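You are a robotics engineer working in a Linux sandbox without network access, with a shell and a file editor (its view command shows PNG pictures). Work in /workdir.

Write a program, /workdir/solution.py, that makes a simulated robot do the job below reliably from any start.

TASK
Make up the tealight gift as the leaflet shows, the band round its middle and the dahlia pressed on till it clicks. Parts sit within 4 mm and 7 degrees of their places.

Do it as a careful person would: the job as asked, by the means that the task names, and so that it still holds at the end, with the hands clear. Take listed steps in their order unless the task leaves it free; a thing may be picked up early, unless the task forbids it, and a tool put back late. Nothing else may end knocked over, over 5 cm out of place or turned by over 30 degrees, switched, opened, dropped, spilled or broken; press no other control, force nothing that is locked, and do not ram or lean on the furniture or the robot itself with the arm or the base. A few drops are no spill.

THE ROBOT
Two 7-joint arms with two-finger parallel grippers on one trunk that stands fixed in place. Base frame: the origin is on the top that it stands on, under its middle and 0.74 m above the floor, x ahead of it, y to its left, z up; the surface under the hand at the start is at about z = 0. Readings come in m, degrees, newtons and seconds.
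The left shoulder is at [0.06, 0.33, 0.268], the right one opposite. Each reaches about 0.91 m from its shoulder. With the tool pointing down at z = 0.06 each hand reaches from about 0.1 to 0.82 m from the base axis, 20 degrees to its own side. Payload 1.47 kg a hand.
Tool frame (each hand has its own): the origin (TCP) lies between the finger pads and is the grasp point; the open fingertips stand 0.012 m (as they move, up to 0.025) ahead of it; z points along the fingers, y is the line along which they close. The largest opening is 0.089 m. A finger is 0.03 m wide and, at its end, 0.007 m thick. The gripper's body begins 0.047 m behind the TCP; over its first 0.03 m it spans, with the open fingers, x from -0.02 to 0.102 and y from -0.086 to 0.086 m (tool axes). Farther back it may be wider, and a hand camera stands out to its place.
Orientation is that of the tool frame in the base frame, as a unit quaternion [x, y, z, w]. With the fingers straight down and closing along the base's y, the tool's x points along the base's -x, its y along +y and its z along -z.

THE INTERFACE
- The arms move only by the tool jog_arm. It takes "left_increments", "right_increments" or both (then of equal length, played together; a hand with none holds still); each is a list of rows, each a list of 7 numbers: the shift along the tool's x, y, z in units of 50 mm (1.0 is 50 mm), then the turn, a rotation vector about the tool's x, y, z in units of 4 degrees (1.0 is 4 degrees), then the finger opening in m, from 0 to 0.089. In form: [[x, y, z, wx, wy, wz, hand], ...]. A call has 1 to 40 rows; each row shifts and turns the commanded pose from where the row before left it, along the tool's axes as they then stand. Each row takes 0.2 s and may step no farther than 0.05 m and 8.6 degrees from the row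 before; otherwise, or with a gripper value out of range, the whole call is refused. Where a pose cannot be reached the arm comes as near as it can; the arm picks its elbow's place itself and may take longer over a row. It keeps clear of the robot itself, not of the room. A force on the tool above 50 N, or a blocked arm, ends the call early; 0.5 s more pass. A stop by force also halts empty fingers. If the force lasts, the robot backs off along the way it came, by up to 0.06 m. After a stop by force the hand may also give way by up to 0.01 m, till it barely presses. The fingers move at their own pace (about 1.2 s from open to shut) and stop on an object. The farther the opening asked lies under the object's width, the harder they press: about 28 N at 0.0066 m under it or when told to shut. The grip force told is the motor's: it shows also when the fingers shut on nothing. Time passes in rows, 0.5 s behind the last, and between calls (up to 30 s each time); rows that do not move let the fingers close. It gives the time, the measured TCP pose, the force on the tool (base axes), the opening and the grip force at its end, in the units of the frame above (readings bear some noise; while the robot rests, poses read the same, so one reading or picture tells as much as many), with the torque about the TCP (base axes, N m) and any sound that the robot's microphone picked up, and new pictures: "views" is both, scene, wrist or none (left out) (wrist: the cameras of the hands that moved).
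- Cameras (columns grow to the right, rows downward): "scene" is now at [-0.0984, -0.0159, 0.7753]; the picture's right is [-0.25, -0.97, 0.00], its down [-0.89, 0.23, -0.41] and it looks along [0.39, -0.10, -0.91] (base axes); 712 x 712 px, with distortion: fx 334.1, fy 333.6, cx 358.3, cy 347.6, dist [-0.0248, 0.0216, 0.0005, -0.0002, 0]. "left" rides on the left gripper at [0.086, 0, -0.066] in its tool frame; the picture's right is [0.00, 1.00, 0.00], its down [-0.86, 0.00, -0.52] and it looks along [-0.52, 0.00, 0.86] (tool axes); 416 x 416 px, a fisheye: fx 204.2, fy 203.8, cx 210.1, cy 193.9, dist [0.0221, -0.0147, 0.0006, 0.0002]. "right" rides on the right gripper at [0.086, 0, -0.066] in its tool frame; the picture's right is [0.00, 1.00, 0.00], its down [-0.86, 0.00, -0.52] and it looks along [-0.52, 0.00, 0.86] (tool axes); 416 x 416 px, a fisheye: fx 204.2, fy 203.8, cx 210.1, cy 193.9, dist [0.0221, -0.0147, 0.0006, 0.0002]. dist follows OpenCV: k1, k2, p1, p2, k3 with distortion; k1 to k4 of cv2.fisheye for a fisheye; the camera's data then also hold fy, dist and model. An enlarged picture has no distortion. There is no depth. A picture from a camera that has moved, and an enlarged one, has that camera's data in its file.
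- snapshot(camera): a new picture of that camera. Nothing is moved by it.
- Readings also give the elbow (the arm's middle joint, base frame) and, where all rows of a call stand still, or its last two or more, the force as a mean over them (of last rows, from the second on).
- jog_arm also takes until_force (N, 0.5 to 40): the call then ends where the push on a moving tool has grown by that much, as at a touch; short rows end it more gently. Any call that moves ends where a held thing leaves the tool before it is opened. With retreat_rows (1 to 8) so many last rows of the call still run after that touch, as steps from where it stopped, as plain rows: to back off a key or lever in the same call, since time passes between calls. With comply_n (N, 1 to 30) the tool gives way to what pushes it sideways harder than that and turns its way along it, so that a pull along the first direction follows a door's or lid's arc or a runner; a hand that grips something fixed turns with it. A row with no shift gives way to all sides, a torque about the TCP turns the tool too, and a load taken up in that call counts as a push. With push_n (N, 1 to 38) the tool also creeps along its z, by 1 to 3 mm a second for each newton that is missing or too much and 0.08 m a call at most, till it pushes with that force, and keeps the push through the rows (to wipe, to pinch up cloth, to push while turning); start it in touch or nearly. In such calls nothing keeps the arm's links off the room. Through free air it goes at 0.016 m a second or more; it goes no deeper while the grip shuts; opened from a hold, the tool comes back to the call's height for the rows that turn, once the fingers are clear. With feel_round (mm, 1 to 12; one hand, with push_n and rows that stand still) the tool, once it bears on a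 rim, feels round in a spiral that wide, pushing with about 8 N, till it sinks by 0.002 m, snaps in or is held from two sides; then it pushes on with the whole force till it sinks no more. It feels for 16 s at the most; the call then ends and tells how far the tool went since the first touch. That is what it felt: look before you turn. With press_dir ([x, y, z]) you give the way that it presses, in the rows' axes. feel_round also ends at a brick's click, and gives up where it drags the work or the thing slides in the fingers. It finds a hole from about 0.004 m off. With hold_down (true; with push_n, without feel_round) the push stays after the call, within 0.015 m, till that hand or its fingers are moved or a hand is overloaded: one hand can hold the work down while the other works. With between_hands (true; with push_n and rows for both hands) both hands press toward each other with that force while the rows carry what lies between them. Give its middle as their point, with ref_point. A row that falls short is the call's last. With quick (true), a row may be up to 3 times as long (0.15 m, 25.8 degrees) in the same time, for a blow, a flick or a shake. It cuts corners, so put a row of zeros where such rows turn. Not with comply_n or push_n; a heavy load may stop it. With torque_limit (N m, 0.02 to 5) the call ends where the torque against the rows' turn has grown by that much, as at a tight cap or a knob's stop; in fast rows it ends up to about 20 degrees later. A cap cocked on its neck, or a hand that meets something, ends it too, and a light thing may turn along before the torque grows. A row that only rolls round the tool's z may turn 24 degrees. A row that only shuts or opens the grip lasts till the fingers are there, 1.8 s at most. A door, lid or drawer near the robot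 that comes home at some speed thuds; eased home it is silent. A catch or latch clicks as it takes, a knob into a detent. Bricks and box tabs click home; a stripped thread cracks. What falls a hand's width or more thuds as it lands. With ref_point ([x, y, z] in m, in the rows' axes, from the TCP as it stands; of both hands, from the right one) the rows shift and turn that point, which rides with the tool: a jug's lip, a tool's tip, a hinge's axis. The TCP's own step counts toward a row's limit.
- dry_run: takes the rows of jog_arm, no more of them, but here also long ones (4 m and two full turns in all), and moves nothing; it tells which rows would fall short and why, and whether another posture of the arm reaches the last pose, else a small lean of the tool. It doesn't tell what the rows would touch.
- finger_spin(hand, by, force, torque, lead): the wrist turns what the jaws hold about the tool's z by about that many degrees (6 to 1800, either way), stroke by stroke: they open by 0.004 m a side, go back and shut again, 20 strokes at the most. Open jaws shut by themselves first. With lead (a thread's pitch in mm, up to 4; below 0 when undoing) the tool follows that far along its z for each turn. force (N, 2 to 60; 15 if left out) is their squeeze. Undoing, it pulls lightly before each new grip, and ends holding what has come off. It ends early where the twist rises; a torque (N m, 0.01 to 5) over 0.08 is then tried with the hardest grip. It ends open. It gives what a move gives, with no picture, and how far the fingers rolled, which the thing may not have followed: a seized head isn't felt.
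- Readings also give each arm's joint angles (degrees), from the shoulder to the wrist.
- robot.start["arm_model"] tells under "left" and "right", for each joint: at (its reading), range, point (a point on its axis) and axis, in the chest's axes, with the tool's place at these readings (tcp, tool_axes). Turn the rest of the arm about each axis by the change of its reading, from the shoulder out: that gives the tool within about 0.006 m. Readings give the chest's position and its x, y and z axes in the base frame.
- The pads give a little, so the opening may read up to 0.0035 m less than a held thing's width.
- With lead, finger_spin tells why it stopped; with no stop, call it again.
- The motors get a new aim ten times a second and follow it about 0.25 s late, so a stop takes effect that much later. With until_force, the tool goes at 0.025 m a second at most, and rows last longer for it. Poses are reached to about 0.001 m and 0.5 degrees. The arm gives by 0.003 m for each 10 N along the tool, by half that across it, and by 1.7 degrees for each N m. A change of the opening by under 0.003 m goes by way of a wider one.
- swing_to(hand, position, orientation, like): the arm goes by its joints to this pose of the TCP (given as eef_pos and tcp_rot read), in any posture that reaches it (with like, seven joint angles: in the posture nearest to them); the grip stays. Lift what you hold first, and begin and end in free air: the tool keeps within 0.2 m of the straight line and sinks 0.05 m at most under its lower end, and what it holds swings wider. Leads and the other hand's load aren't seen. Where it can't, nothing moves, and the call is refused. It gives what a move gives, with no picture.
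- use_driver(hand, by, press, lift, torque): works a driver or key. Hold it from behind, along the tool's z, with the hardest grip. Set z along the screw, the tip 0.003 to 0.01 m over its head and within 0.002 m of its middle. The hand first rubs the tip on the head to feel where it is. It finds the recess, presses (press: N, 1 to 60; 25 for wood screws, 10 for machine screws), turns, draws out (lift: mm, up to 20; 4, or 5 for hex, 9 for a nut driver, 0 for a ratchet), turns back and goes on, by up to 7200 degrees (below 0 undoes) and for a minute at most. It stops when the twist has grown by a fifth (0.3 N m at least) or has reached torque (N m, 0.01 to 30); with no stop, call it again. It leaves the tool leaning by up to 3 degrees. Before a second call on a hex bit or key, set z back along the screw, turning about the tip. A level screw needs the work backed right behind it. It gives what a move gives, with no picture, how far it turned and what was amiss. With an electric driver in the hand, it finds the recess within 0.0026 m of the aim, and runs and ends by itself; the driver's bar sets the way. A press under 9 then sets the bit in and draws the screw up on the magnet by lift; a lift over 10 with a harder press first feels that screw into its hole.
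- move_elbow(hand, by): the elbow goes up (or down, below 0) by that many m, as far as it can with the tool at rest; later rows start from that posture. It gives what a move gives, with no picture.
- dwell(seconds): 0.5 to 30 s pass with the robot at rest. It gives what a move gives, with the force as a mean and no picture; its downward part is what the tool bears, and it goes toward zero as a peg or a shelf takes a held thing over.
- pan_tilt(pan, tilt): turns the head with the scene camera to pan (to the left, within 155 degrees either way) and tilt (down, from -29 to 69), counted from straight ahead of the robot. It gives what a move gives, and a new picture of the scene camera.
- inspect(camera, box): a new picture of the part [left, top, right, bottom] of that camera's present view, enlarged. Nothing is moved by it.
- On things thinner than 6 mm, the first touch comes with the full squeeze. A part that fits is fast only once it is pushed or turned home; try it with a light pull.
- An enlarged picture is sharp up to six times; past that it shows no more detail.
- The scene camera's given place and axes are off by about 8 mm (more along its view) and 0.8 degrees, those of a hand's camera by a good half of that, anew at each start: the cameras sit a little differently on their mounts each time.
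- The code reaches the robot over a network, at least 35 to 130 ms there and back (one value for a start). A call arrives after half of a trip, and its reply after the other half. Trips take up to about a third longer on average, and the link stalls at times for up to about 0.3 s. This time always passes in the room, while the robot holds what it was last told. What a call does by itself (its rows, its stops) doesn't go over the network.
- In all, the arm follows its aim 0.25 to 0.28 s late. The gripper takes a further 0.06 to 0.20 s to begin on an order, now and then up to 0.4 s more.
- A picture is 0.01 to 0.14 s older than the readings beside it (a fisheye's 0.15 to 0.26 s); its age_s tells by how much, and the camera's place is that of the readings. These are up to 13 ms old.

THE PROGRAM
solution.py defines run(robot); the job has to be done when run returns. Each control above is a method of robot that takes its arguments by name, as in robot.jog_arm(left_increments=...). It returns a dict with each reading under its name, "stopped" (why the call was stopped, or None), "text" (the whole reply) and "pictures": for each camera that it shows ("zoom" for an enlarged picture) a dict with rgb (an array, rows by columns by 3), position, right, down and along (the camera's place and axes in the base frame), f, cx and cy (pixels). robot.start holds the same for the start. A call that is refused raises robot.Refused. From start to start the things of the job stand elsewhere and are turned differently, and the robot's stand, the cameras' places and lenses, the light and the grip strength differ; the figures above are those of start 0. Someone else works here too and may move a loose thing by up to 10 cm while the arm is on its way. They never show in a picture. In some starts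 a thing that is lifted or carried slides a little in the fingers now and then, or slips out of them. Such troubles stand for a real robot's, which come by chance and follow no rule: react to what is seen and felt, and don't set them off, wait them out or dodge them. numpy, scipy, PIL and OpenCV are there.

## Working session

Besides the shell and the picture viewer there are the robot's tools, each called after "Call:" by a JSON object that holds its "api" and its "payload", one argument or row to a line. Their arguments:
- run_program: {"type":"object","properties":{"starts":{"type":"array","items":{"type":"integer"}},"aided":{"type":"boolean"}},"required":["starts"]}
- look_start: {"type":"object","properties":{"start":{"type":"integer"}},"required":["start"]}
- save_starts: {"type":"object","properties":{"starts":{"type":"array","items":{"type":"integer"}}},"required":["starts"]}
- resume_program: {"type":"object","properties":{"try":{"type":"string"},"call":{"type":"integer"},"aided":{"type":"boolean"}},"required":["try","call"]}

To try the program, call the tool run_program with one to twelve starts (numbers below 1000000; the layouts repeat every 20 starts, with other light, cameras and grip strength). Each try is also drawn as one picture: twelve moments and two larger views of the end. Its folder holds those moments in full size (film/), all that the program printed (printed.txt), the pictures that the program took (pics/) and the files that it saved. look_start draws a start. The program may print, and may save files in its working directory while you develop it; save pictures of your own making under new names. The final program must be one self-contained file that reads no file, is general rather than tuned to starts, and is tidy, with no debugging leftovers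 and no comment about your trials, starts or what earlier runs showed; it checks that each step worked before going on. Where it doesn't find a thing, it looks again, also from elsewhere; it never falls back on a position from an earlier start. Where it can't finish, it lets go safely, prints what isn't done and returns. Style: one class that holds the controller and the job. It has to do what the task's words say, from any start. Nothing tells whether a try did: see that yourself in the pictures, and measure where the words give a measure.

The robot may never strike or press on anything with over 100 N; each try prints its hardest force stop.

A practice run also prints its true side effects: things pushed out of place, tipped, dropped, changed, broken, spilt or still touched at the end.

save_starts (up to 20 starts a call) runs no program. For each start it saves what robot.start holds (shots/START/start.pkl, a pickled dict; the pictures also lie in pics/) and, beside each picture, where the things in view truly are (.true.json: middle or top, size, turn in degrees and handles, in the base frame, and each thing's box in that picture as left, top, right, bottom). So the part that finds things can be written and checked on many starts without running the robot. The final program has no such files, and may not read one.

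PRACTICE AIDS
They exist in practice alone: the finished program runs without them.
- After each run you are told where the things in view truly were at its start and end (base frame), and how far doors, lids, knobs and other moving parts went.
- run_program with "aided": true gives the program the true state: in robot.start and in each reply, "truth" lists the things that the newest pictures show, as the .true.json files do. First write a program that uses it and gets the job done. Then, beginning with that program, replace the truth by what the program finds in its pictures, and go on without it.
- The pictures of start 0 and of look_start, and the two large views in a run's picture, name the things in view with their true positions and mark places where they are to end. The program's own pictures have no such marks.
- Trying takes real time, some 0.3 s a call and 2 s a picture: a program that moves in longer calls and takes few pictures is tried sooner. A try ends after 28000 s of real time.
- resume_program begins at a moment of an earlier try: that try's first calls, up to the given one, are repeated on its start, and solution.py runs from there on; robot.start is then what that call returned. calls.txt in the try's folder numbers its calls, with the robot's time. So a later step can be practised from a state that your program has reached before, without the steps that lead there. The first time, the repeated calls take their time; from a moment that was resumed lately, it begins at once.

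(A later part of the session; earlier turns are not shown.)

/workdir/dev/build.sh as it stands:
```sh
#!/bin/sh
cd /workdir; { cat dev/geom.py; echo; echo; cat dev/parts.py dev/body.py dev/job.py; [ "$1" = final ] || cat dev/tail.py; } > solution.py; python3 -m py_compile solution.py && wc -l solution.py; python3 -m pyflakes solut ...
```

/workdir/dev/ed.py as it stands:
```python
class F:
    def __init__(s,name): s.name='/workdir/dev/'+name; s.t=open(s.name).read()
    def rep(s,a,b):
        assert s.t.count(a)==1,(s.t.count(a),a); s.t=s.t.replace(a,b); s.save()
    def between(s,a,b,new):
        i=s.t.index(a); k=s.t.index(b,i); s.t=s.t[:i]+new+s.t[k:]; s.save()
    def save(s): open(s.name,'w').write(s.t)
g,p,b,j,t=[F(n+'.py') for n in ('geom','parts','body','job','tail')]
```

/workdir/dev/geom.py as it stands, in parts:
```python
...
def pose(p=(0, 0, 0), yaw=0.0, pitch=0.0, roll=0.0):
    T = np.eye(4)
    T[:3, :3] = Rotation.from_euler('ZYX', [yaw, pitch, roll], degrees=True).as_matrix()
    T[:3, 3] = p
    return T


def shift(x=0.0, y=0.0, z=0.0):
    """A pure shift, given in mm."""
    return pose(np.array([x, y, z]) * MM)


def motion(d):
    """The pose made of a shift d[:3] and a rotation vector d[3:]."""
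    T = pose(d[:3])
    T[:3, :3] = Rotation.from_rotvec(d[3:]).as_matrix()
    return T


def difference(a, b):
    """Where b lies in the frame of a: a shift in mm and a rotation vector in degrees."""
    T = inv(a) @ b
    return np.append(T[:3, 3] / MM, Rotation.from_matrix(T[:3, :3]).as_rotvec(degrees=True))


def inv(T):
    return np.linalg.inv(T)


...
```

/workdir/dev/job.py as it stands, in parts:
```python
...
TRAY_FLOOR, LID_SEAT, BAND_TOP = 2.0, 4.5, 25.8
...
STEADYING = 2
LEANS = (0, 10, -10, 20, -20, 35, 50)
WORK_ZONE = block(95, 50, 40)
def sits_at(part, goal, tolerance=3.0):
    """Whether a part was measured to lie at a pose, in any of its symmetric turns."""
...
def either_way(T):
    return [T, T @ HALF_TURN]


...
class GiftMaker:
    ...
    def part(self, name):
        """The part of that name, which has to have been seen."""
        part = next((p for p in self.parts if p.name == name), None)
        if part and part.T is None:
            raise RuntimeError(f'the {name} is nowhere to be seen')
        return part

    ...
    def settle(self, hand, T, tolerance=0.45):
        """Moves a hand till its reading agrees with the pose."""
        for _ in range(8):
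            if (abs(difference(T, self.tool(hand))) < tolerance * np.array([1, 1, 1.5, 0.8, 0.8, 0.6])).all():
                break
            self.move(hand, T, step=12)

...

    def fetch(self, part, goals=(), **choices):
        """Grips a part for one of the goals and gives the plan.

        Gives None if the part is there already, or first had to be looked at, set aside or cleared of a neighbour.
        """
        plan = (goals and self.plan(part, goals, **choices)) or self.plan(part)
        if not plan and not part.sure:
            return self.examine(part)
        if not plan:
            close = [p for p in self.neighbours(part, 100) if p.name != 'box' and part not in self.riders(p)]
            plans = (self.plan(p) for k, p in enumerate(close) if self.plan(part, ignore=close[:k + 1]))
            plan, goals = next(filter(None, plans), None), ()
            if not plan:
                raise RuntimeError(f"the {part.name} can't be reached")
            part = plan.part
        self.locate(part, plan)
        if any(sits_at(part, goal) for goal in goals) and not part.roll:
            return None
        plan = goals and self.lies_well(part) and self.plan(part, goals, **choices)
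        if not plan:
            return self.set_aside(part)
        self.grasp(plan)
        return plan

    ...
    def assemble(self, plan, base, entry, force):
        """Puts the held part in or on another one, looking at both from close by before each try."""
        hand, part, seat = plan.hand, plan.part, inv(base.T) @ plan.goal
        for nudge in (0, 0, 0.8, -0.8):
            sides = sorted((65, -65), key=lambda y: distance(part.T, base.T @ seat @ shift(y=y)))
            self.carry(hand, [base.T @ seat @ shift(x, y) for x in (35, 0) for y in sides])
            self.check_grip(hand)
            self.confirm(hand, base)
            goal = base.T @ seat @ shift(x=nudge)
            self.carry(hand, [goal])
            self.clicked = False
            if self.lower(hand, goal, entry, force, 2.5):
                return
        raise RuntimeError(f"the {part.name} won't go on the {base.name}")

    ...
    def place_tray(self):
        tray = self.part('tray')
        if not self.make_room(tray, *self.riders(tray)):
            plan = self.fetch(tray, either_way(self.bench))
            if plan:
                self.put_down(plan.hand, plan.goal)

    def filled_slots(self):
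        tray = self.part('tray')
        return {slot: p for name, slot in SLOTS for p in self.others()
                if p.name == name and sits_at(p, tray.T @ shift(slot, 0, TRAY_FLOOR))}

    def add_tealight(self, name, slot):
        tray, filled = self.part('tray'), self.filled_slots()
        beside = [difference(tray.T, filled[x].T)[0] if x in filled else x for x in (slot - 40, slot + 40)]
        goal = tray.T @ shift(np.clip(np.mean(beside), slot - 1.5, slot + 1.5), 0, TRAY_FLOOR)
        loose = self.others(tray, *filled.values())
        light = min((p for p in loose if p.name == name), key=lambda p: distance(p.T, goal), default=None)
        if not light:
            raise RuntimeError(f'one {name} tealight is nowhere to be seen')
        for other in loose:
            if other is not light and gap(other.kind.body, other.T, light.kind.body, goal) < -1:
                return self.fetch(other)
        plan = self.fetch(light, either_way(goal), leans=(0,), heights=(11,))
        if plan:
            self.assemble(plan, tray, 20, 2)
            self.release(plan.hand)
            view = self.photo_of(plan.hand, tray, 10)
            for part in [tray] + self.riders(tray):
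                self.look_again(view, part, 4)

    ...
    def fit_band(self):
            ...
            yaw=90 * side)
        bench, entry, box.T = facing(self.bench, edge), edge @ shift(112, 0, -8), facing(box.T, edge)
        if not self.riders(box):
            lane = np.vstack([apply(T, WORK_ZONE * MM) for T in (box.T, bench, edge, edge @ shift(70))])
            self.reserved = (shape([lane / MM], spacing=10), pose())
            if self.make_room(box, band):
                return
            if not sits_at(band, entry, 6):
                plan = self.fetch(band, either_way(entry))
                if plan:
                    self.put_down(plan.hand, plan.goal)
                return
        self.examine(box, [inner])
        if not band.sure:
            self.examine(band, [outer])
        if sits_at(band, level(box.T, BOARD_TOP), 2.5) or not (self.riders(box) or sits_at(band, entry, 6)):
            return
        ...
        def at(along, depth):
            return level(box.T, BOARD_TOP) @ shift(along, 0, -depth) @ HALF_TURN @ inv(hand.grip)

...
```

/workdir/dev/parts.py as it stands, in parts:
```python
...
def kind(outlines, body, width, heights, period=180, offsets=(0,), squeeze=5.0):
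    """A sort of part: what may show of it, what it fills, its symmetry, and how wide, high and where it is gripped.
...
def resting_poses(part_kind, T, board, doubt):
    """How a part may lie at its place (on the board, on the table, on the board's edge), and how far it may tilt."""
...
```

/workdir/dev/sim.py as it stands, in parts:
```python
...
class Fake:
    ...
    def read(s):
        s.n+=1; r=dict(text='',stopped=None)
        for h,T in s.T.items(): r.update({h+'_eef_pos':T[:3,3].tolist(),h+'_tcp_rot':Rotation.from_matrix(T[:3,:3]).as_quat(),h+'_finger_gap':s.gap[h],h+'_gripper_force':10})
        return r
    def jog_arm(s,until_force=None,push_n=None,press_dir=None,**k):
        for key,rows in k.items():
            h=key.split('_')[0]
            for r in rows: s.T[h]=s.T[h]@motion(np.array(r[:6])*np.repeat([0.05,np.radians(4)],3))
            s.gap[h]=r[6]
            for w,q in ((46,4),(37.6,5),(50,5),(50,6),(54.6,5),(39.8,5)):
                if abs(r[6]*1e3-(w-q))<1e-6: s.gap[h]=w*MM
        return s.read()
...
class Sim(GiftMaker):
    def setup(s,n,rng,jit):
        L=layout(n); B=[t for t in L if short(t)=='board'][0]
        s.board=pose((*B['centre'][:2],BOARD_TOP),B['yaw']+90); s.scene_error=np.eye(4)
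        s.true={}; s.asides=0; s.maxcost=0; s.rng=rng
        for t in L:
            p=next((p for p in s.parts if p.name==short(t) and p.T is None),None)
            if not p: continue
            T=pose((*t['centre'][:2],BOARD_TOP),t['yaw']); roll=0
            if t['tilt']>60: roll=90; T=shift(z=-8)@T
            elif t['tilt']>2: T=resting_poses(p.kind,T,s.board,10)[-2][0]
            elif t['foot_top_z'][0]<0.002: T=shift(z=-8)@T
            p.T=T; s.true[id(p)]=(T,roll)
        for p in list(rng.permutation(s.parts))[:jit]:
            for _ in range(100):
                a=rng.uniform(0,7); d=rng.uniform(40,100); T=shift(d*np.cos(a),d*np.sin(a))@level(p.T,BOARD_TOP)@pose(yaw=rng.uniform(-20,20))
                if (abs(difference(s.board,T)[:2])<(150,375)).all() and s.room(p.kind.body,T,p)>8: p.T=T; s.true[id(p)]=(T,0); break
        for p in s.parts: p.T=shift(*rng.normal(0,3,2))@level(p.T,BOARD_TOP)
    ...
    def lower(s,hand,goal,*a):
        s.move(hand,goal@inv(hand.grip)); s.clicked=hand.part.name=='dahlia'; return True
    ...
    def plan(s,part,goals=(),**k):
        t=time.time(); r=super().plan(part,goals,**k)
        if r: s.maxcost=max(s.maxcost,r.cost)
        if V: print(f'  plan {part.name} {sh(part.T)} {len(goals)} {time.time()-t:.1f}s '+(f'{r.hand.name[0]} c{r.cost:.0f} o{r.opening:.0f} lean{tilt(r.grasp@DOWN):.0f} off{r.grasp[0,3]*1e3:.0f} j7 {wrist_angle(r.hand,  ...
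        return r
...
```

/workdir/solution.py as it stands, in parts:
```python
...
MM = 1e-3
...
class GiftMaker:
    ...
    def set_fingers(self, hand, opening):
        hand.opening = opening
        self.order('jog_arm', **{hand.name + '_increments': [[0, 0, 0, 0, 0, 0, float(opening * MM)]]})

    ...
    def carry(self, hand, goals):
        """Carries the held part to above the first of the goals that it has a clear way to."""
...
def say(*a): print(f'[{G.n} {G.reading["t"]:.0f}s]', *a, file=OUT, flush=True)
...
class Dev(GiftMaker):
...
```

```bash
cd /workdir; grep -E "STEP|lowered|look (peach|ivory|tray)|grip|held" runs/037_start49/log.txt | sed -n 8,75p | cut -c1-120
```

```text
[69 93s] STEP the tray
[84 111s] STEP the tray
[94 125s]   look tray [0.  0.1 0. ] 0.99
[97 130s]  held tray gap 45.4 9.7N
[101 135s]  lowered True [ 0.6  0.3  0.   0.  -0.1  0.1] z34.4
[103 138s] STEP the tray
[109 142s] STEP the peach tealights
[117 150s]   look peach [-0.4  0.   0. ] 1.0
[120 155s]  held peach gap 37.7 15.2N
[124 158s]   grip peach [ 0.2  0.1 -0.   0.  -0.6 -0. ] 0.97
[125 158s]   look tray [0.1 0.3 0. ] 0.88
[129 164s]  lowered True [-0.3 -0.2  0.  -0.1  0.3  0.2] z45.7
[133 168s]   look tray [-0.1 -0.4 -0. ] 0.97
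[133 168s]   look peach [-0.1  0.2  0. ] 0.96
[133 168s] STEP the peach tealights
[140 174s]   look peach [-0.4 -0.1 -0. ] 1.0
[144 180s]  held peach gap 37.6 15.8N
[148 183s]   grip peach [ 0.3 -0.   0.  -0.  -0.5 -0. ] 1.0
[149 183s]   look tray [-0.4  0.2  0.1] 0.92
[154 189s]  lowered True [-1.1 -0.2  0.  -0.3  0.3  0. ] z45.4
[158 193s]   look tray [ 0.5 -0.3 -0.1] 0.96
[158 193s]   look peach [-0.7  0.2 -0. ] 0.9
[158 193s]   look peach [-0.2  0.1 -0. ] 0.86
[158 193s] STEP the ivory tealights
[166 201s]   look peach [-0.4 -0.  -0. ] 1.0
[170 208s]  held ivory gap 37.1 15.8N
[174 212s]   grip peach [ 0.4  0.   0.1  0.  -0.6 -0. ] 0.97
[175 212s]   look tray [-0.4  0.5  0. ] 0.71
[181 220s]  lowered True [-0.6  0.4  0.   0.2 -0.1  0.2] z45.0
[185 223s]   look tray [-0.1 -0.4 -0.1] 0.98
[185 223s]   look peach [0.9 0.1 0. ] 1.0
[185 223s]   look peach [ 0.4 -0.  -0. ] 0.92
[185 223s]   look peach [-0.6  0.1  0. ] 0.97
[185 223s] STEP the ivory tealights
[193 231s]   look peach [-0.7  0.  -0. ] 1.0
[196 236s]  held ivory gap 38.2 15.7N
[200 242s]   grip peach [ 0.4 -0.   0.1 -0.  -0.4 -0. ] 0.96
[201 242s]   look tray [-0.2  0.4  0. ] 0.97
[205 247s]  lowered True [-1.4 -0.3  0.  -0.  -0.1 -0.3] z44.4
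[209 251s]   look tray [ 0.9 -0.4 -0. ] 0.94
[209 251s]   look peach [-0.6 -0.   0. ] 0.96
[209 251s]   look peach [-0.4  0.  -0. ] 0.91
[209 251s]   look peach [-0.6  0.   0. ] 0.93
[209 251s]   look peach [-0.9  0.3  0. ] 1.0
[209 251s] STEP the ivory tealights
[215 257s] STEP the lid
[229 278s]  held lid gap 49.9 16.1N
[233 284s]  lowered True [-0.3  0.5  0.   0.1 -0.1 -0. ] z34.2
[235 286s] STEP the lid
[245 298s]  held lid gap 50.1 15.7N
[249 302s]   grip lid [ 0.3 -0.1 -0.2 -0.  -0.  -0. ] 0.92
[250 302s]   look tray [-0.6 -0.4 -0.1] 0.79
[257 310s]  lowered True [-0.4  0.1  0.  -0.2  0.1  0.1] z40.3
[259 313s] STEP the lid
[265 318s] STEP the lid
[265 318s] STEP the band
[279 335s]  held band gap 54.6 15.7N
[281 337s]    ! jog_arm ['stopped in row 19 (left hand): the held thing left the tool; the commanded pose is now the mea
[289 347s] STEP the band
[303 366s]  held band gap 54.3 16.2N
[307 375s]  lowered True [-0.   0.1  0.  -0.2 -0.   0.1] z28.2
[309 377s] STEP the band
[315 382s] STEP the band
[333 407s]  held box gap 50.0 21.3N
[342 423s]  held band gap 54.5 15.7N
[367 459s] STEP the band
[377 472s] STEP the dahlia
[392 490s]  held dahlia gap 39.5 15.9N
```

```bash
cd /workdir; ls runs/037_start49 runs/037_start49/film | head -40; cat dev/lib.py | head -40
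```

```text
runs/037_start49:
calls.txt
film
film.png
log.pkl
log.txt
pics
printed.txt
solution.py
trace.txt

runs/037_start49/film:
00_0s.png
01_21s.png
02_45s.png
03_84s.png
04_109s.png
05_133s.png
06_167s.png
07_208s.png
08_257s.png
09_348s.png
10_429s.png
11_511s.png
import pickle,sys,glob,json,time
from PIL import Image
exec(open('/workdir/dev/geom.py').read()); exec(open('/workdir/dev/parts.py').read())
np.set_printoptions(precision=2,suppress=True,linewidth=170)
def sh(T): return f'{T[:3,3]*1e3} {Rotation.from_matrix(T[:3,:3]).as_euler("ZYX",degrees=True)}'
def wview(l): return SimpleNamespace(rgb=l['rgb'].astype(np.float32),f=l['f'],c=l['c'],T=l['T'],blockers=l['blockers'])
def draw(view,model,T,k=1):
    im=cv2.resize(view.rgb.astype(np.uint8),None,fx=k,fy=k,interpolation=cv2.INTER_CUBIC)
    P,uv,o=outline(view,model,T)
    for a in uv: cv2.circle(im,tuple(np.rint(((a+.5)*k-.5)*16).astype(int)),16,(0,255,0),-1,cv2.LINE_AA,4)
    return im
def montage(ims,cols,size,out='/workdir/pics/m.png'):
    ims=[cv2.resize(np.asarray(i,np.uint8),(size,size),interpolation=cv2.INTER_AREA) for i in ims]; ims+=[ims[0]*0]*(-len(ims)%cols)
    Image.fromarray(np.vstack([np.hstack(ims[i:i+cols]) for i in range(0,len(ims),cols)])).save(out)
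def short(t): return t['name'].split()[0 if 'light' in t['name'] else -1]
def layout(n): return list({(t['name'],tuple(t['centre'])):t for g in glob.glob(f'/workdir/shots/{n%20}/pics/*.true.json') for t in json.load(open(g))['things']}.values())
def unpack(v): return SimpleNamespace(**{**vars(v),'rgb':cv2.imdecode(v.rgb,1).astype(np.float32)})
def logs(pat,tag=None,model=None):
    for f in sorted(glob.glob(f'/workdir/runs/{pat}/log.pkl')):
        for l in pickle.load(open(f,'rb')):
            if tag in (None,l['tag']) and model in (None,l['model']): yield dict(l,run=f.split('/')[3],views=[unpack(v) for v in l['views']])
```

```bash
cd /workdir; cat > dev/t_slots.py <<'EOF'
exec(open('/workdir/dev/lib.py').read())
for f in sorted(glob.glob(f'/workdir/runs/{sys.argv[1]}_*/log.pkl')):
    L=[l for l in pickle.load(open(f,'rb')) if l['tag']=='look']
    by={}
    for l in L: by.setdefault(l['n'],[]).append(l)
    full=[v for v in by.values() if len(v)==5 and v[0]['model']=='tray']
    if not full: continue
    v=full[0]; T=v[0]['T']
    if T[1,0]<0: T=T@pose(yaw=180)
    d=np.array(sorted(difference(T,l['T'])[:2].tolist() for l in v[1:]))
    print(f.split('/')[3],'along',(d[:,0]-[-60,-20,20,60]).round(1),'across',d[:,1].round(1))
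EOF
python3 dev/t_slots.py 037; python3 dev/t_slots.py 036;  grep -h "lowered True" runs/03[67]*/log.txt | sed 's/.*\[//; s/\].*//' | python3 -c "
import sys,numpy as np
a=np.array([[float(x) for x in l.split()] for l in sys.stdin]); print(len(a),a.std(0).round(2),abs(a).max(0))"
```

```text
037_start40 along [-0.8 -1.5 -0.8 -0.1] across [-2.   0.3 -2.2 -0.9]
037_start42 along [0.3 0.4 1.7 0.1] across [ 0.3  0.7 -0.   1.4]
037_start43 along [1.5 3.2 0.6 0.6] across [-0.9 -0.  -0.3 -0.1]
037_start45 along [-0.2  0.4 -0.7 -0.2] across [-0.2 -0.3 -1.1 -1.1]
037_start47 along [-0.1  0.8 -0.2 -0.9] across [-0.6 -0.7  0.2 -0.4]
037_start49 along [-1.5 -3.5 -2.1 -0.7] across [0.  0.  0.6 0.1]
037_start50 along [0.4 2.3 0.6 1.5] across [-0.4  0.6  0.3 -0. ]
037_start51 along [-0.5 -1.8 -1.9 -1.5] across [ 0.4 -1.1 -0.7  1.8]
037_start52 along [-0.7 -2.4 -1.9 -1.2] across [ 0.1 -0.  -0.2 -0.3]
037_start53 along [ 0.6 -1.1 -0.8  0.7] across [-0.7  0.2 -0.8 -0.1]
037_start54 along [ 0.8 -1.4 -2.5 -1.7] across [ 0.4 -0.1 -0.  -0.1]
036_start21 along [-0.9 -1.3 -2.4 -2.2] across [ 0.5 -0.3  0.6 -0.6]
036_start24 along [1.4 3.3 2.5 0.4] across [-0.3 -0.2  0.2 -0.8]
036_start26 along [-0.7  0.9  1.  -1. ] across [-0.3 -0.4 -0.4 -0.3]
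036_start35 along [0.5 0.1 1.6 0.7] across [ 0.4 -0.  -0.1 -0.7]
036_start37 along [-0.3 -2.6 -1.9 -0.5] across [-0.3  0.7  0.3 -0.8]
036_start38 along [ 0.9  0.1 -0.1 -0.6] across [ 1.  -1.1  0.6 -1.1]
160 [0.67 0.71 0.03 0.15 0.16 0.18] [1.8 2.2 0.4 0.4 0.4 0.5]
```

```bash
cd /workdir; cat > /tmp/e.py <<'EOF'
exec(open('/workdir/dev/ed.py').read())
j.rep("LEANS = (0, 10, -10, 20, -20, 35, 50)","LEANS = (0, 10, -10, 20, -20, 35, -35, 50)")
j.rep("def fetch(self, part, goals=(), **choices):","def fetch(self, part, goals=(), tolerance=3.0, **choices):")
j.rep("if any(sits_at(part, goal) for goal in goals) and not part.roll:","if any(sits_at(part, goal, tolerance) for goal in goals) and not part.roll:")
j.rep("""        \"\"\"Puts the held part in or on another one, looking at both from close by before each try.\"\"\"""",
      """        \"\"\"Puts the held part in or on another one, looking at both before each try; gives the pose aimed at.\"\"\"""")
j.rep("""            if self.lower(hand, goal, entry, force, 2.5):
                return
""","""            if self.lower(hand, goal, entry, force, 2.5):
                return goal
""")
j.rep("if p.name == name and sits_at(p, tray.T @ shift(slot, 0, TRAY_FLOOR))}","if p.name == name and sits_at(p, tray.T @ shift(slot, 0, TRAY_FLOOR), 2.5)}")
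j.rep("""        beside = [difference(tray.T, filled[x].T)[0] if x in filled else x for x in (slot - 40, slot + 40)]
        goal = tray.T @ shift(np.clip(np.mean(beside), slot - 1.5, slot + 1.5), 0, TRAY_FLOOR)
""","""        low, high = (difference(tray.T, filled[x].T)[0] - x if x in filled else 0 for x in (slot - 40, slot + 40))
        give_way = max(0, low - 1.1) + min(0, high + 1.1)
        goal = tray.T @ shift(slot + np.clip(give_way, -1.2, 1.2), 0, TRAY_FLOOR)
""")
j.rep("""        plan = self.fetch(light, either_way(goal), leans=(0,), heights=(11,))
        if plan:
            self.assemble(plan, tray, 20, 2)
""","""        plan = self.fetch(light, either_way(goal), 1.3, leans=(0,), heights=(11,))
        if plan:
            goal = self.assemble(plan, tray, 20, 2)
            self.settle(plan.hand, shift(z=0.7) @ goal @ inv(plan.hand.grip), 0.6)
""")
j.rep("plan = self.fetch(tray, either_way(self.bench))","plan = self.fetch(tray, either_way(self.bench), 6)")
j.rep("plan = self.fetch(band, either_way(entry))","plan = self.fetch(band, either_way(entry), 6)")
s=F('sim.py')
s.rep("""            elif t['tilt']>2: T=resting_poses(p.kind,T,s.board,10)[-2][0]
""","""            elif t['tilt']>2:
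                U=resting_poses(p.kind,T,s.board,10)[-2][0]; ax=np.cross([0,0,1],U[:3,2]); ax/=np.linalg.norm(ax)
                h=p.kind.body.points[:,2].max()/2; C=pose(np.array(t['centre'])+rng.normal(0,[1e-3,1e-3,5e-4]))
                T=C@motion(np.append([0,0,0],ax*np.radians(t['tilt']+rng.normal(0,1.2))))@pose(yaw=t['yaw'] if 'light' not in t['name'] else 0)@pose((0,0,-h))
""")
EOF
python3 /tmp/e.py; for n in 8 28 48 68 88 108; do python3 dev/sim.py $n $n; done & for n in 2 4 9 10 11 13 24 30 31; do python3 dev/sim.py $n $n; done; wait
```

```text
2 5s calls 166 asides 1 maxcost 66 strain 35.0 board y -86 
8 8s calls 197 asides 3 maxcost 75 strain 33.0 board y 50 
4 8s calls 185 asides 2 maxcost 82 strain 31.0 board y -100 
28 8s calls 195 asides 3 maxcost 73 strain 33.0 board y 50 
9 6s calls 166 asides 1 maxcost 66 strain 37.0 board y -31 
48 10s calls 196 asides 3 maxcost 73 strain 33.0 board y 50 
10 9s calls 168 asides 1 maxcost 61 strain 37.0 board y -50 
11 6s calls 166 asides 1 maxcost 78 strain 38.0 board y -34 
68 9s calls 193 asides 3 maxcost 77 strain 34.0 board y 50 
13 5s calls 163 asides 1 maxcost 140 strain 37.0 board y -28 
88 11s calls 193 asides 3 maxcost 72 strain 33.0 board y 50 
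24 9s calls 185 asides 2 maxcost 81 strain 31.0 board y -100 
108 11s calls 196 asides 3 maxcost 75 strain 34.0 board y 50 
30 8s calls 165 asides 1 maxcost 61 strain 37.0 board y -50 
31 7s calls 163 asides 1 maxcost 71 strain 38.0 board y -34 
```

```bash
cd /workdir; cat > dev/x_drop.py <<'EOF'
# development only: let a part fall near its base, to exercise the recovery
import os
CASES = [('peach', 1, 0, 12), ('ivory', 1, 0, 24), ('lid', 1, 3, 15), ('dahlia', 1, 12, 8), ('ivory', 2, 0, 0), ('lid', 1, 20, 40),
         ('dahlia', 1, 25, 35), ('peach', 2, 14, 0), ('ivory', 2, 10, 8), ('lid', 1, 2, 3), ('dahlia', 1, 0, 0), ('peach', 2, 25, 36)]
_assemble = Dev.assemble; SEEN = {}
def drop_assemble(self, plan, base, entry, force):
    name, nth, x, y = CASE
    SEEN[plan.part.name] = SEEN.get(plan.part.name, 0) + 1
    if plan.part.name == name and SEEN[name] == nth:
        say('TROUBLE made: drop', CASE)
        self.carry(plan.hand, [plan.goal @ shift(x, y)])
        self.robot.jog_arm(**{plan.hand.name + '_increments': [[0] * 6 + [(plan.part.kind.width + 8) * MM]]})
        self.robot.jog_arm(**{plan.hand.name + '_increments': [[0, 0, -0.6, 0, 0, 0, (plan.part.kind.width + 8) * MM]]}); plan.hand.aim = None
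        self.set_fingers(plan.hand, plan.hand.opening)
    return _assemble(self, plan, base, entry, force)
Dev.assemble = drop_assemble
_run = run
def run(robot):
    global CASE
    print(os.getcwd())
    try: k = int(os.getcwd().rstrip('/').split('start')[-1])
    except ValueError: k = int(abs(robot.start['left_eef_pos'][0]) * 1e4)
    CASE = CASES[k % len(CASES)]; print(CASE)
    _run(robot)
EOF
dev/build.sh; cat dev/x_drop.py >> solution.py; python3 -m py_compile solution.py
```

```text
1586 solution.py
```

Call:
{"api": "run_program", "payload": {
  "starts": [60,61,62,63,64,65,66,67,68,69,70,71],
  "aided": true
}}

```text
start 60: the program ran to its end; ended at 537 s after 162 calls; force stops 0; side effects: none; picture: runs/038_start60/film.png
truly, at the start (base frame, m): slim card tray middle [0.215, -0.205, 0.018], turned -20.0 degrees; peach tealight middle [0.214, 0.212, 0.017], turned 100.0 degrees; ivory tealight middle [0.374, 0.253, 0.017], turned 179.0 degrees; ivory tealight middle [0.212, 0.042, 0.017], turned -32.0 degrees; peach tealight middle [0.456, 0.17, 0.017], turned 54.0 degrees; slim flowered lid middle [0.477, -0.251, 0.016], turned 97.0 degrees; ribbon band middle [0.342, -0.306, 0.023], turned 168.0 degrees; paper dahlia middle [0.282, -0.378, 0.016], turned 177.0 degrees; leaflet middle [0.634, -0.1, 0.133], turned -90.0 degrees; black project board middle [0.361, -0.1, 0.004], turned -90.0 degrees
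truly, at the end (base frame, m): slim card tray middle [0.329, 0.0, 0.018], turned -90.0 degrees; peach tealight middle [0.214, 0.212, 0.017], turned 100.0 degrees; ivory tealight middle [0.374, 0.253, 0.017], turned 179.0 degrees; ivory tealight middle [0.212, 0.042, 0.017], turned -32.0 degrees; peach tealight middle [0.319, 0.059, 0.024], turned 60.0 degrees; slim flowered lid middle [0.477, -0.251, 0.016], turned 97.0 degrees; ribbon band middle [0.342, -0.306, 0.023], turned 168.0 degrees; paper dahlia middle [0.282, -0.378, 0.016], turned 177.0 degrees
/workdir/runs/038_start60
('peach', 1, 0, 12)
Trouble with the peach tealights: the peach slipped out of the fingers.
Trouble with the peach tealights: the peach can't be reached.
Trouble with the peach tealights: the peach can't be reached.
Trouble with the peach tealights: the peach can't be reached.
Trouble with the peach tealights: the peach can't be reached.
Trouble with the peach tealights: the peach can't be reached.
Trouble with the peach tealights: the peach can't be reached.
Trouble with the peach tealights: the peach can't be reached.
Trouble with the peach tealights: the peach can't be reached.
Trouble with the peach tealights: the peach can't be reached.
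Trouble with the peach tealights: the peach can't be reached.
Trouble with the peach tealights: the peach can't be reached.
Trouble with the peach tealights: the peach can't be reached.
Trouble with the peach tealights: the peach can't be reached.
Trouble with the peach tealights: the peach can't be reached.
Not done: the peach tealights, and whatever follows it on the leaflet.

start 61: the program ran to its end; ended at 640 s after 461 calls; force stops 0; side effects: none; picture: runs/038_start61/film.png
truly, at the start (base frame, m): slim card tray middle [0.21, -0.175, 0.018], turned 102.0 degrees; peach tealight middle [0.313, -0.233, 0.017], turned -46.0 degrees; ivory tealight middle [0.415, 0.143, 0.017], turned -4.0 degrees; ivory tealight middle [0.362, 0.226, 0.017], turned 55.0 degrees; peach tealight middle [0.419, 0.078, 0.017], turned -97.0 degrees; slim flowered lid middle [0.431, -0.046, 0.016], turned -44.0 degrees; ribbon band middle [0.311, -0.164, 0.023], turned 121.0 degrees; paper dahlia middle [0.392, -0.293, 0.016], turned -180.0 degrees; black project board middle [0.346, -0.133, 0.004], turned -91.0 degrees; leaflet middle [0.633, -0.121, 0.133], turned -91.0 degrees
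truly, at the end (base frame, m): slim card tray middle [0.302, 0.003, 0.02], turned 90.0 degrees; peach tealight middle [0.301, -0.058, 0.02], turned -47.0 degrees; ivory tealight middle [0.302, 0.023, 0.02], turned -11.0 degrees; ivory tealight middle [0.302, -0.018, 0.02], turned 55.0 degrees; peach tealight middle [0.303, 0.063, 0.02], turned -97.0 degrees; slim flowered lid middle [0.302, 0.003, 0.023], turned -90.0 degrees; ribbon band middle [0.302, 0.004, 0.023], turned 89.0 degrees; paper dahlia middle [0.302, 0.004, 0.042], turned 179.0 degrees
/workdir/runs/038_start61
('ivory', 1, 0, 24)
Trouble with the ivory tealights: the fingers missed the ivory.
Trouble with the ivory tealights: the ivory slipped out of the fingers.
The gift is made up.

start 62: the program ran to its end; ended at 564 s after 433 calls; force stops 0; side effects: none; picture: runs/038_start62/film.png
truly, at the start (base frame, m): slim card tray middle [0.193, -0.016, 0.018], turned -59.0 degrees; peach tealight middle [0.454, 0.141, 0.017], turned 72.0 degrees; ivory tealight middle [0.458, 0.065, 0.017], turned 171.0 degrees; ivory tealight middle [0.399, -0.154, 0.017], turned 165.0 degrees; peach tealight middle [0.244, 0.169, 0.017], turned -100.0 degrees; slim flowered lid middle [0.42, -0.332, 0.016], turned -46.0 degrees; ribbon band middle [0.303, -0.225, 0.023], turned -147.0 degrees; paper dahlia middle [0.224, -0.272, 0.016], turned 132.0 degrees; black project board middle [0.355, -0.086, 0.004], turned -90.0 degrees; leaflet middle [0.634, -0.1, 0.133], turned -90.0 degrees
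truly, at the end (base frame, m): slim card tray middle [0.328, 0.001, 0.02], turned -90.0 degrees; peach tealight middle [0.328, -0.059, 0.02], turned 72.0 degrees; ivory tealight middle [0.329, 0.022, 0.02], turned 169.0 degrees; ivory tealight middle [0.328, -0.02, 0.02], turned 165.0 degrees; peach tealight middle [0.329, 0.06, 0.02], turned -101.0 degrees; slim flowered lid middle [0.329, 0.001, 0.023], turned -90.0 degrees; ribbon band middle [0.328, 0.002, 0.023], turned -90.0 degrees; paper dahlia middle [0.328, 0.002, 0.042], turned 120.0 degrees
/workdir/runs/038_start62
('lid', 1, 3, 15)
Trouble with the lid: the lid slipped out of the fingers.
The gift is made up.

start 63: the program ran to its end; ended at 613 s after 455 calls; force stops 0; side effects: none; picture: runs/038_start63/film.png
truly, at the start (base frame, m): slim card tray middle [0.19, -0.157, 0.018], turned 6.0 degrees; peach tealight middle [0.435, -0.138, 0.017], turned -99.0 degrees; ivory tealight middle [0.277, 0.253, 0.017], turned -29.0 degrees; ivory tealight middle [0.32, -0.196, 0.017], turned 94.0 degrees; peach tealight middle [0.202, 0.031, 0.017], turned -78.0 degrees; slim flowered lid middle [0.412, -0.01, 0.016], turned 95.0 degrees; ribbon band middle [0.325, -0.112, 0.023], turned -163.0 degrees; paper dahlia middle [0.27, -0.331, 0.016], turned -127.0 degrees; leaflet middle [0.585, -0.087, 0.133], turned -91.0 degrees; black project board middle [0.304, -0.064, 0.004], turned -89.0 degrees
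truly, at the end (base frame, m): slim card tray middle [0.302, 0.042, 0.02], turned 90.0 degrees; peach tealight middle [0.302, -0.018, 0.02], turned -100.0 degrees; ivory tealight middle [0.302, 0.063, 0.02], turned -31.0 degrees; ivory tealight middle [0.302, 0.023, 0.02], turned 95.0 degrees; peach tealight middle [0.302, 0.103, 0.02], turned -78.0 degrees; slim flowered lid middle [0.301, 0.042, 0.023], turned 90.0 degrees; ribbon band middle [0.302, 0.044, 0.023], turned -90.0 degrees; paper dahlia middle [0.302, 0.044, 0.042], turned -120.0 degrees
/workdir/runs/038_start63
('dahlia', 1, 12, 8)
Trouble with the dahlia: the dahlia slipped out of the fingers.
The gift is made up.

start 64: the program ran to its end; ended at 564 s after 432 calls; force stops 0; side effects: none; picture: runs/038_start64/film.png
truly, at the start (base frame, m): slim card tray middle [0.301, -0.118, 0.018], turned -61.0 degrees; peach tealight middle [0.259, 0.256, 0.017], turned 45.0 degrees; ivory tealight middle [0.196, -0.008, 0.015], turned 38.0 degrees; ivory tealight middle [0.214, 0.122, 0.017], turned 17.0 degrees; peach tealight middle [0.385, 0.19, 0.017], turned 145.0 degrees; slim flowered lid middle [0.351, 0.049, 0.016], turned 36.0 degrees; ribbon band middle [0.492, -0.221, 0.023], turned 45.0 degrees; paper dahlia middle [0.19, -0.201, 0.011], turned 122.0 degrees; black project board middle [0.361, -0.1, 0.004], turned -90.0 degrees; leaflet middle [0.634, -0.1, 0.133], turned -90.0 degrees
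truly, at the end (base frame, m): slim card tray middle [0.372, -0.115, 0.02], turned -92.0 degrees; peach tealight middle [0.374, -0.055, 0.02], turned 44.0 degrees; ivory tealight middle [0.371, -0.135, 0.02], turned 32.0 degrees; ivory tealight middle [0.373, -0.095, 0.02], turned 12.0 degrees; peach tealight middle [0.37, -0.175, 0.02], turned 143.0 degrees; slim flowered lid middle [0.372, -0.115, 0.023], turned 88.0 degrees; ribbon band middle [0.373, -0.115, 0.023], turned 90.0 degrees; paper dahlia middle [0.373, -0.115, 0.042], turned 150.0 degrees
/workdir/runs/038_start64
('ivory', 2, 0, 0)
Trouble with the ivory tealights: the ivory slipped out of the fingers.
The gift is made up.

start 65: the program ran to its end; ended at 609 s after 467 calls; force stops 0; side effects: none; picture: runs/038_start65/film.png
truly, at the start (base frame, m): slim card tray middle [0.192, 0.189, 0.018], turned -93.0 degrees; peach tealight middle [0.197, 0.006, 0.017], turned 107.0 degrees; ivory tealight middle [0.309, 0.35, 0.017], turned 14.0 degrees; ivory tealight middle [0.322, -0.078, 0.017], turned 65.0 degrees; peach tealight middle [0.307, 0.192, 0.017], turned -8.0 degrees; slim flowered lid middle [0.429, 0.114, 0.016], turned 128.0 degrees; ribbon band middle [0.468, -0.057, 0.023], turned -85.0 degrees; paper dahlia middle [0.221, -0.204, 0.016], turned 21.0 degrees; black project board middle [0.346, 0.064, 0.004], turned -89.0 degrees; leaflet middle [0.632, 0.059, 0.133], turned -90.0 degrees
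truly, at the end (base frame, m): slim card tray middle [0.299, 0.041, 0.02], turned -89.0 degrees; peach tealight middle [0.3, -0.019, 0.02], turned 107.0 degrees; ivory tealight middle [0.299, 0.061, 0.02], turned 15.0 degrees; ivory tealight middle [0.3, 0.022, 0.02], turned 66.0 degrees; peach tealight middle [0.297, 0.1, 0.02], turned -9.0 degrees; slim flowered lid middle [0.299, 0.041, 0.023], turned 91.0 degrees; ribbon band middle [0.3, 0.041, 0.023], turned -89.0 degrees; paper dahlia middle [0.3, 0.041, 0.042], turned 31.0 degrees
/workdir/runs/038_start65
('lid', 1, 20, 40)
Trouble with the lid: the lid slipped out of the fingers.
The gift is made up.

start 66: the program ran to its end; ended at 881 s after 635 calls; force stops 0; side effects: none; picture: runs/038_start66/film.png
truly, at the start (base frame, m): slim card tray middle [0.461, -0.197, 0.018], turned -67.0 degrees; peach tealight middle [0.25, 0.095, 0.017], turned -134.0 degrees; ivory tealight middle [0.205, 0.208, 0.017], turned 20.0 degrees; ivory tealight middle [0.418, 0.241, 0.017], turned 125.0 degrees; peach tealight middle [0.271, 0.18, 0.017], turned -56.0 degrees; slim flowered lid middle [0.4, 0.028, 0.016], turned -79.0 degrees; ribbon band middle [0.244, 0.0, 0.023], turned 138.0 degrees; paper dahlia middle [0.325, -0.258, 0.016], turned 123.0 degrees; leaflet middle [0.634, 0.0, 0.133], turned -90.0 degrees; black project board middle [0.353, 0.011, 0.004], turned -89.0 degrees
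truly, at the end (base frame, m): slim card tray middle [0.313, -0.12, 0.02], turned -89.0 degrees; peach tealight middle [0.315, -0.18, 0.02], turned -133.0 degrees; ivory tealight middle [0.313, -0.1, 0.02], turned 126.0 degrees; peach tealight middle [0.312, -0.061, 0.02], turned -56.0 degrees; slim flowered lid middle [0.314, -0.12, 0.023], turned -89.0 degrees; ribbon band middle [0.313, -0.12, 0.023], turned 90.0 degrees; paper dahlia middle [0.313, -0.12, 0.042], turned 151.0 degrees
/workdir/runs/038_start66
('dahlia', 1, 25, 35)
Trouble with the dahlia: the dahlia slipped out of the fingers.
Trouble with the dahlia: the dahlia is not where it was.
Trouble with the dahlia: the dahlia is not where it was.
Trouble with the band: the box is not where it was.
Trouble with the band: the dahlia is not where it was.
Trouble with the band: the box is not where it was.
The gift is made up.

start 67: the program ran to its end; ended at 624 s after 223 calls; force stops 0; side effects: none; picture: runs/038_start67/film.png
truly, at the start (base frame, m): slim card tray middle [0.462, -0.113, 0.018], turned 86.0 degrees; peach tealight middle [0.22, -0.044, 0.017], turned -120.0 degrees; ivory tealight middle [0.202, 0.215, 0.017], turned -11.0 degrees; ivory tealight middle [0.428, 0.241, 0.017], turned -103.0 degrees; peach tealight middle [0.284, 0.069, 0.017], turned 161.0 degrees; slim flowered lid middle [0.438, 0.075, 0.016], turned 70.0 degrees; ribbon band middle [0.375, -0.289, 0.023], turned 22.0 degrees; paper dahlia middle [0.35, -0.139, 0.016], turned -84.0 degrees; leaflet middle [0.634, -0.1, 0.133], turned -90.0 degrees; black project board middle [0.342, -0.067, 0.004], turned -93.0 degrees
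truly, at the end (base frame, m): slim card tray middle [0.314, 0.0, 0.018], turned 87.0 degrees; peach tealight middle [0.311, -0.06, 0.019], turned -124.0 degrees; ivory tealight middle [0.202, 0.215, 0.017], turned -11.0 degrees; ivory tealight middle [0.428, 0.241, 0.017], turned -103.0 degrees; peach tealight middle [0.316, 0.045, 0.019], turned 144.0 degrees; slim flowered lid middle [0.438, 0.075, 0.016], turned 70.0 degrees; ribbon band middle [0.375, -0.289, 0.023], turned 22.0 degrees; paper dahlia middle [0.35, -0.139, 0.016], turned -84.0 degrees
/workdir/runs/038_start67
('peach', 2, 14, 0)
Trouble with the tray: the fingers missed the peach.
Trouble with the peach tealights: the peach slipped out of the fingers.
Trouble with the peach tealights: the peach can't be reached.
Trouble with the peach tealights: the peach can't be reached.
Trouble with the peach tealights: the peach can't be reached.
Trouble with the peach tealights: the peach can't be reached.
Trouble with the peach tealights: the peach can't be reached.
Trouble with the peach tealights: the peach can't be reached.
Trouble with the peach tealights: the peach can't be reached.
Trouble with the peach tealights: the peach can't be reached.
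Trouble with the peach tealights: the peach can't be reached.
Trouble with the peach tealights: the peach can't be reached.
Trouble with the peach tealights: the peach can't be reached.
Trouble with the peach tealights: the peach can't be reached.
Trouble with the peach tealights: the peach can't be reached.
Not done: the peach tealights, and whatever follows it on the leaflet.

start 68: the program ran to its end; ended at 783 s after 321 calls; force stops 0; side effects: none; picture: runs/038_start68/film.png
truly, at the start (base frame, m): slim card tray middle [0.406, -0.077, 0.018], turned 95.0 degrees; peach tealight middle [0.218, 0.142, 0.017], turned 82.0 degrees; ivory tealight middle [0.206, 0.338, 0.017], turned 6.0 degrees; ivory tealight middle [0.198, 0.051, 0.016], turned 94.0 degrees; peach tealight middle [0.195, 0.268, 0.015], turned -156.0 degrees; slim flowered lid middle [0.431, 0.279, 0.016], turned 89.0 degrees; ribbon band middle [0.446, -0.222, 0.023], turned 102.0 degrees; paper dahlia middle [0.266, -0.085, 0.016], turned -110.0 degrees; black project board middle [0.361, 0.05, 0.004], turned -90.0 degrees; leaflet middle [0.634, 0.05, 0.133], turned -90.0 degrees
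truly, at the end (base frame, m): slim card tray middle [0.356, 0.0, 0.018], turned 90.0 degrees; peach tealight middle [0.356, -0.061, 0.019], turned 82.0 degrees; ivory tealight middle [0.354, 0.013, 0.027], turned 37.0 degrees; ivory tealight middle [0.355, -0.02, 0.019], turned 95.0 degrees; peach tealight middle [0.356, 0.06, 0.019], turned -159.0 degrees; slim flowered lid middle [0.431, 0.279, 0.016], turned 89.0 degrees; ribbon band middle [0.446, -0.222, 0.023], turned 102.0 degrees; paper dahlia middle [0.266, -0.085, 0.016], turned -110.0 degrees
/workdir/runs/038_start68
('ivory', 2, 10, 8)
Trouble with the ivory tealights: the ivory slipped out of the fingers.
Trouble with the ivory tealights: the ivory is not where it was.
Trouble with the ivory tealights: the ivory can't be reached.
Trouble with the ivory tealights: the ivory can't be reached.
Trouble with the ivory tealights: the ivory can't be reached.
Trouble with the ivory tealights: the ivory can't be reached.
Trouble with the ivory tealights: the ivory can't be reached.
Trouble with the ivory tealights: the ivory can't be reached.
Trouble with the ivory tealights: the ivory can't be reached.
Trouble with the ivory tealights: the ivory can't be reached.
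Trouble with the ivory tealights: the ivory can't be reached.
Trouble with the ivory tealights: the ivory can't be reached.
Trouble with the ivory tealights: the ivory can't be reached.
Trouble with the ivory tealights: the ivory can't be reached.
Trouble with the ivory tealights: the ivory can't be reached.
Not done: the ivory tealights, and whatever follows it on the leaflet.

start 69: the program ran to its end; ended at 952 s after 677 calls; force stops 0; side effects: none; picture: runs/038_start69/film.png
truly, at the start (base frame, m): slim card tray middle [0.426, 0.052, 0.018], turned 13.0 degrees; peach tealight middle [0.367, 0.171, 0.017], turned -58.0 degrees; ivory tealight middle [0.439, 0.133, 0.017], turned 56.0 degrees; ivory tealight middle [0.44, 0.241, 0.017], turned 25.0 degrees; peach tealight middle [0.419, -0.047, 0.017], turned -28.0 degrees; slim flowered lid middle [0.191, -0.139, 0.016], turned -117.0 degrees; ribbon band middle [0.461, -0.131, 0.023], turned 178.0 degrees; paper dahlia middle [0.303, -0.188, 0.016], turned 102.0 degrees; black project board middle [0.359, -0.031, 0.004], turned -90.0 degrees; leaflet middle [0.634, 0.0, 0.133], turned -90.0 degrees
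truly, at the end (base frame, m): slim card tray middle [0.327, -0.002, 0.02], turned 90.0 degrees; peach tealight middle [0.327, 0.059, 0.02], turned -58.0 degrees; ivory tealight middle [0.327, -0.023, 0.02], turned 56.0 degrees; ivory tealight middle [0.327, 0.019, 0.02], turned 25.0 degrees; peach tealight middle [0.326, -0.061, 0.02], turned -30.0 degrees; slim flowered lid middle [0.328, -0.001, 0.023], turned -90.0 degrees; ribbon band middle [0.327, -0.003, 0.023], turned 89.0 degrees; paper dahlia middle [0.327, -0.003, 0.042], turned 89.0 degrees
/workdir/runs/038_start69
('lid', 1, 2, 3)
Trouble with the lid: the lid slipped out of the fingers.
Trouble with the tray: the lid is not where it was.
Trouble with the tray: the lid is not where it was.
Trouble with the tray: the lid is not where it was.
Trouble with the tray: the lid is not where it was.
Trouble with the tray: the lid is not where it was.
Trouble with the tray: the lid is not where it was.
Trouble with the tray: the lid is not where it was.
Trouble with the tray: the lid is not where it was.
Trouble with the tray: the fingers met something beside the peach.
The gift is made up.

start 70: the program ran to its end; ended at 566 s after 412 calls; force stops 0; side effects: none; picture: runs/038_start70/film.png
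truly, at the start (base frame, m): slim card tray middle [0.449, 0.066, 0.018], turned -91.0 degrees; peach tealight middle [0.293, 0.244, 0.017], turned -79.0 degrees; ivory tealight middle [0.142, 0.161, 0.014], turned -171.0 degrees; ivory tealight middle [0.205, 0.055, 0.017], turned -1.0 degrees; peach tealight middle [0.379, 0.102, 0.017], turned -32.0 degrees; slim flowered lid middle [0.219, -0.189, 0.016], turned -176.0 degrees; ribbon band middle [0.434, -0.168, 0.023], turned -71.0 degrees; paper dahlia middle [0.228, -0.331, 0.016], turned 125.0 degrees; leaflet middle [0.584, -0.05, 0.133], turned -90.0 degrees; black project board middle [0.311, -0.05, 0.004], turned -90.0 degrees
truly, at the end (base frame, m): slim card tray middle [0.329, -0.034, 0.02], turned -90.0 degrees; peach tealight middle [0.329, -0.094, 0.02], turned -79.0 degrees; ivory tealight middle [0.328, -0.054, 0.02], turned 170.0 degrees; ivory tealight middle [0.329, -0.013, 0.02], turned -2.0 degrees; peach tealight middle [0.329, 0.026, 0.02], turned -33.0 degrees; slim flowered lid middle [0.329, -0.034, 0.023], turned -90.0 degrees; ribbon band middle [0.329, -0.031, 0.023], turned -90.0 degrees; paper dahlia middle [0.329, -0.031, 0.042], turned 120.0 degrees
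/workdir/runs/038_start70
('dahlia', 1, 0, 0)
Trouble with the dahlia: the dahlia slipped out of the fingers.
The gift is made up.

start 71: the program ran to its end; ended at 759 s after 361 calls; force stops 0; side effects: none; picture: runs/038_start71/film.png
truly, at the start (base frame, m): slim card tray middle [0.204, 0.055, 0.018], turned 89.0 degrees; peach tealight middle [0.361, 0.138, 0.017], turned -81.0 degrees; ivory tealight middle [0.372, 0.202, 0.017], turned -116.0 degrees; ivory tealight middle [0.318, 0.3, 0.017], turned 133.0 degrees; peach tealight middle [0.196, 0.307, 0.017], turned 101.0 degrees; slim flowered lid middle [0.117, 0.02, 0.014], turned 101.0 degrees; ribbon band middle [0.237, -0.192, 0.023], turned 99.0 degrees; paper dahlia middle [0.4, -0.169, 0.016], turned -42.0 degrees; leaflet middle [0.584, -0.063, 0.133], turned -91.0 degrees; black project board middle [0.291, -0.034, 0.004], turned -91.0 degrees
truly, at the end (base frame, m): slim card tray middle [0.329, 0.0, 0.018], turned 89.0 degrees; peach tealight middle [0.33, 0.061, 0.019], turned -81.0 degrees; ivory tealight middle [0.37, 0.2, 0.017], turned -116.0 degrees; ivory tealight middle [0.318, 0.3, 0.017], turned 133.0 degrees; peach tealight middle [0.328, -0.064, 0.027], turned -69.0 degrees; slim flowered lid middle [0.117, 0.02, 0.014], turned 101.0 degrees; ribbon band middle [0.237, -0.192, 0.023], turned 99.0 degrees; paper dahlia middle [0.4, -0.169, 0.016], turned -42.0 degrees
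/workdir/runs/038_start71
('peach', 2, 25, 36)
Trouble with the peach tealights: the peach slipped out of the fingers.
Trouble with the peach tealights: the peach has shifted in the fingers.
Trouble with the peach tealights: the peach has shifted in the fingers.
Trouble with the ivory tealights: the tray is not where it was.
Trouble with the peach tealights: the peach is not where it was.
Trouble with the peach tealights: the peach is not where it was.
Trouble with the peach tealights: the peach is not where it was.
Trouble with the peach tealights: the peach can't be reached.
Trouble with the peach tealights: the peach can't be reached.
Trouble with the peach tealights: the peach can't be reached.
Trouble with the peach tealights: the peach can't be reached.
Trouble with the peach tealights: the peach can't be reached.
Trouble with the peach tealights: the peach can't be reached.
Trouble with the peach tealights: the peach can't be reached.
Trouble with the peach tealights: the peach can't be reached.
Not done: the peach tealights, and whatever follows it on the leaflet.
```

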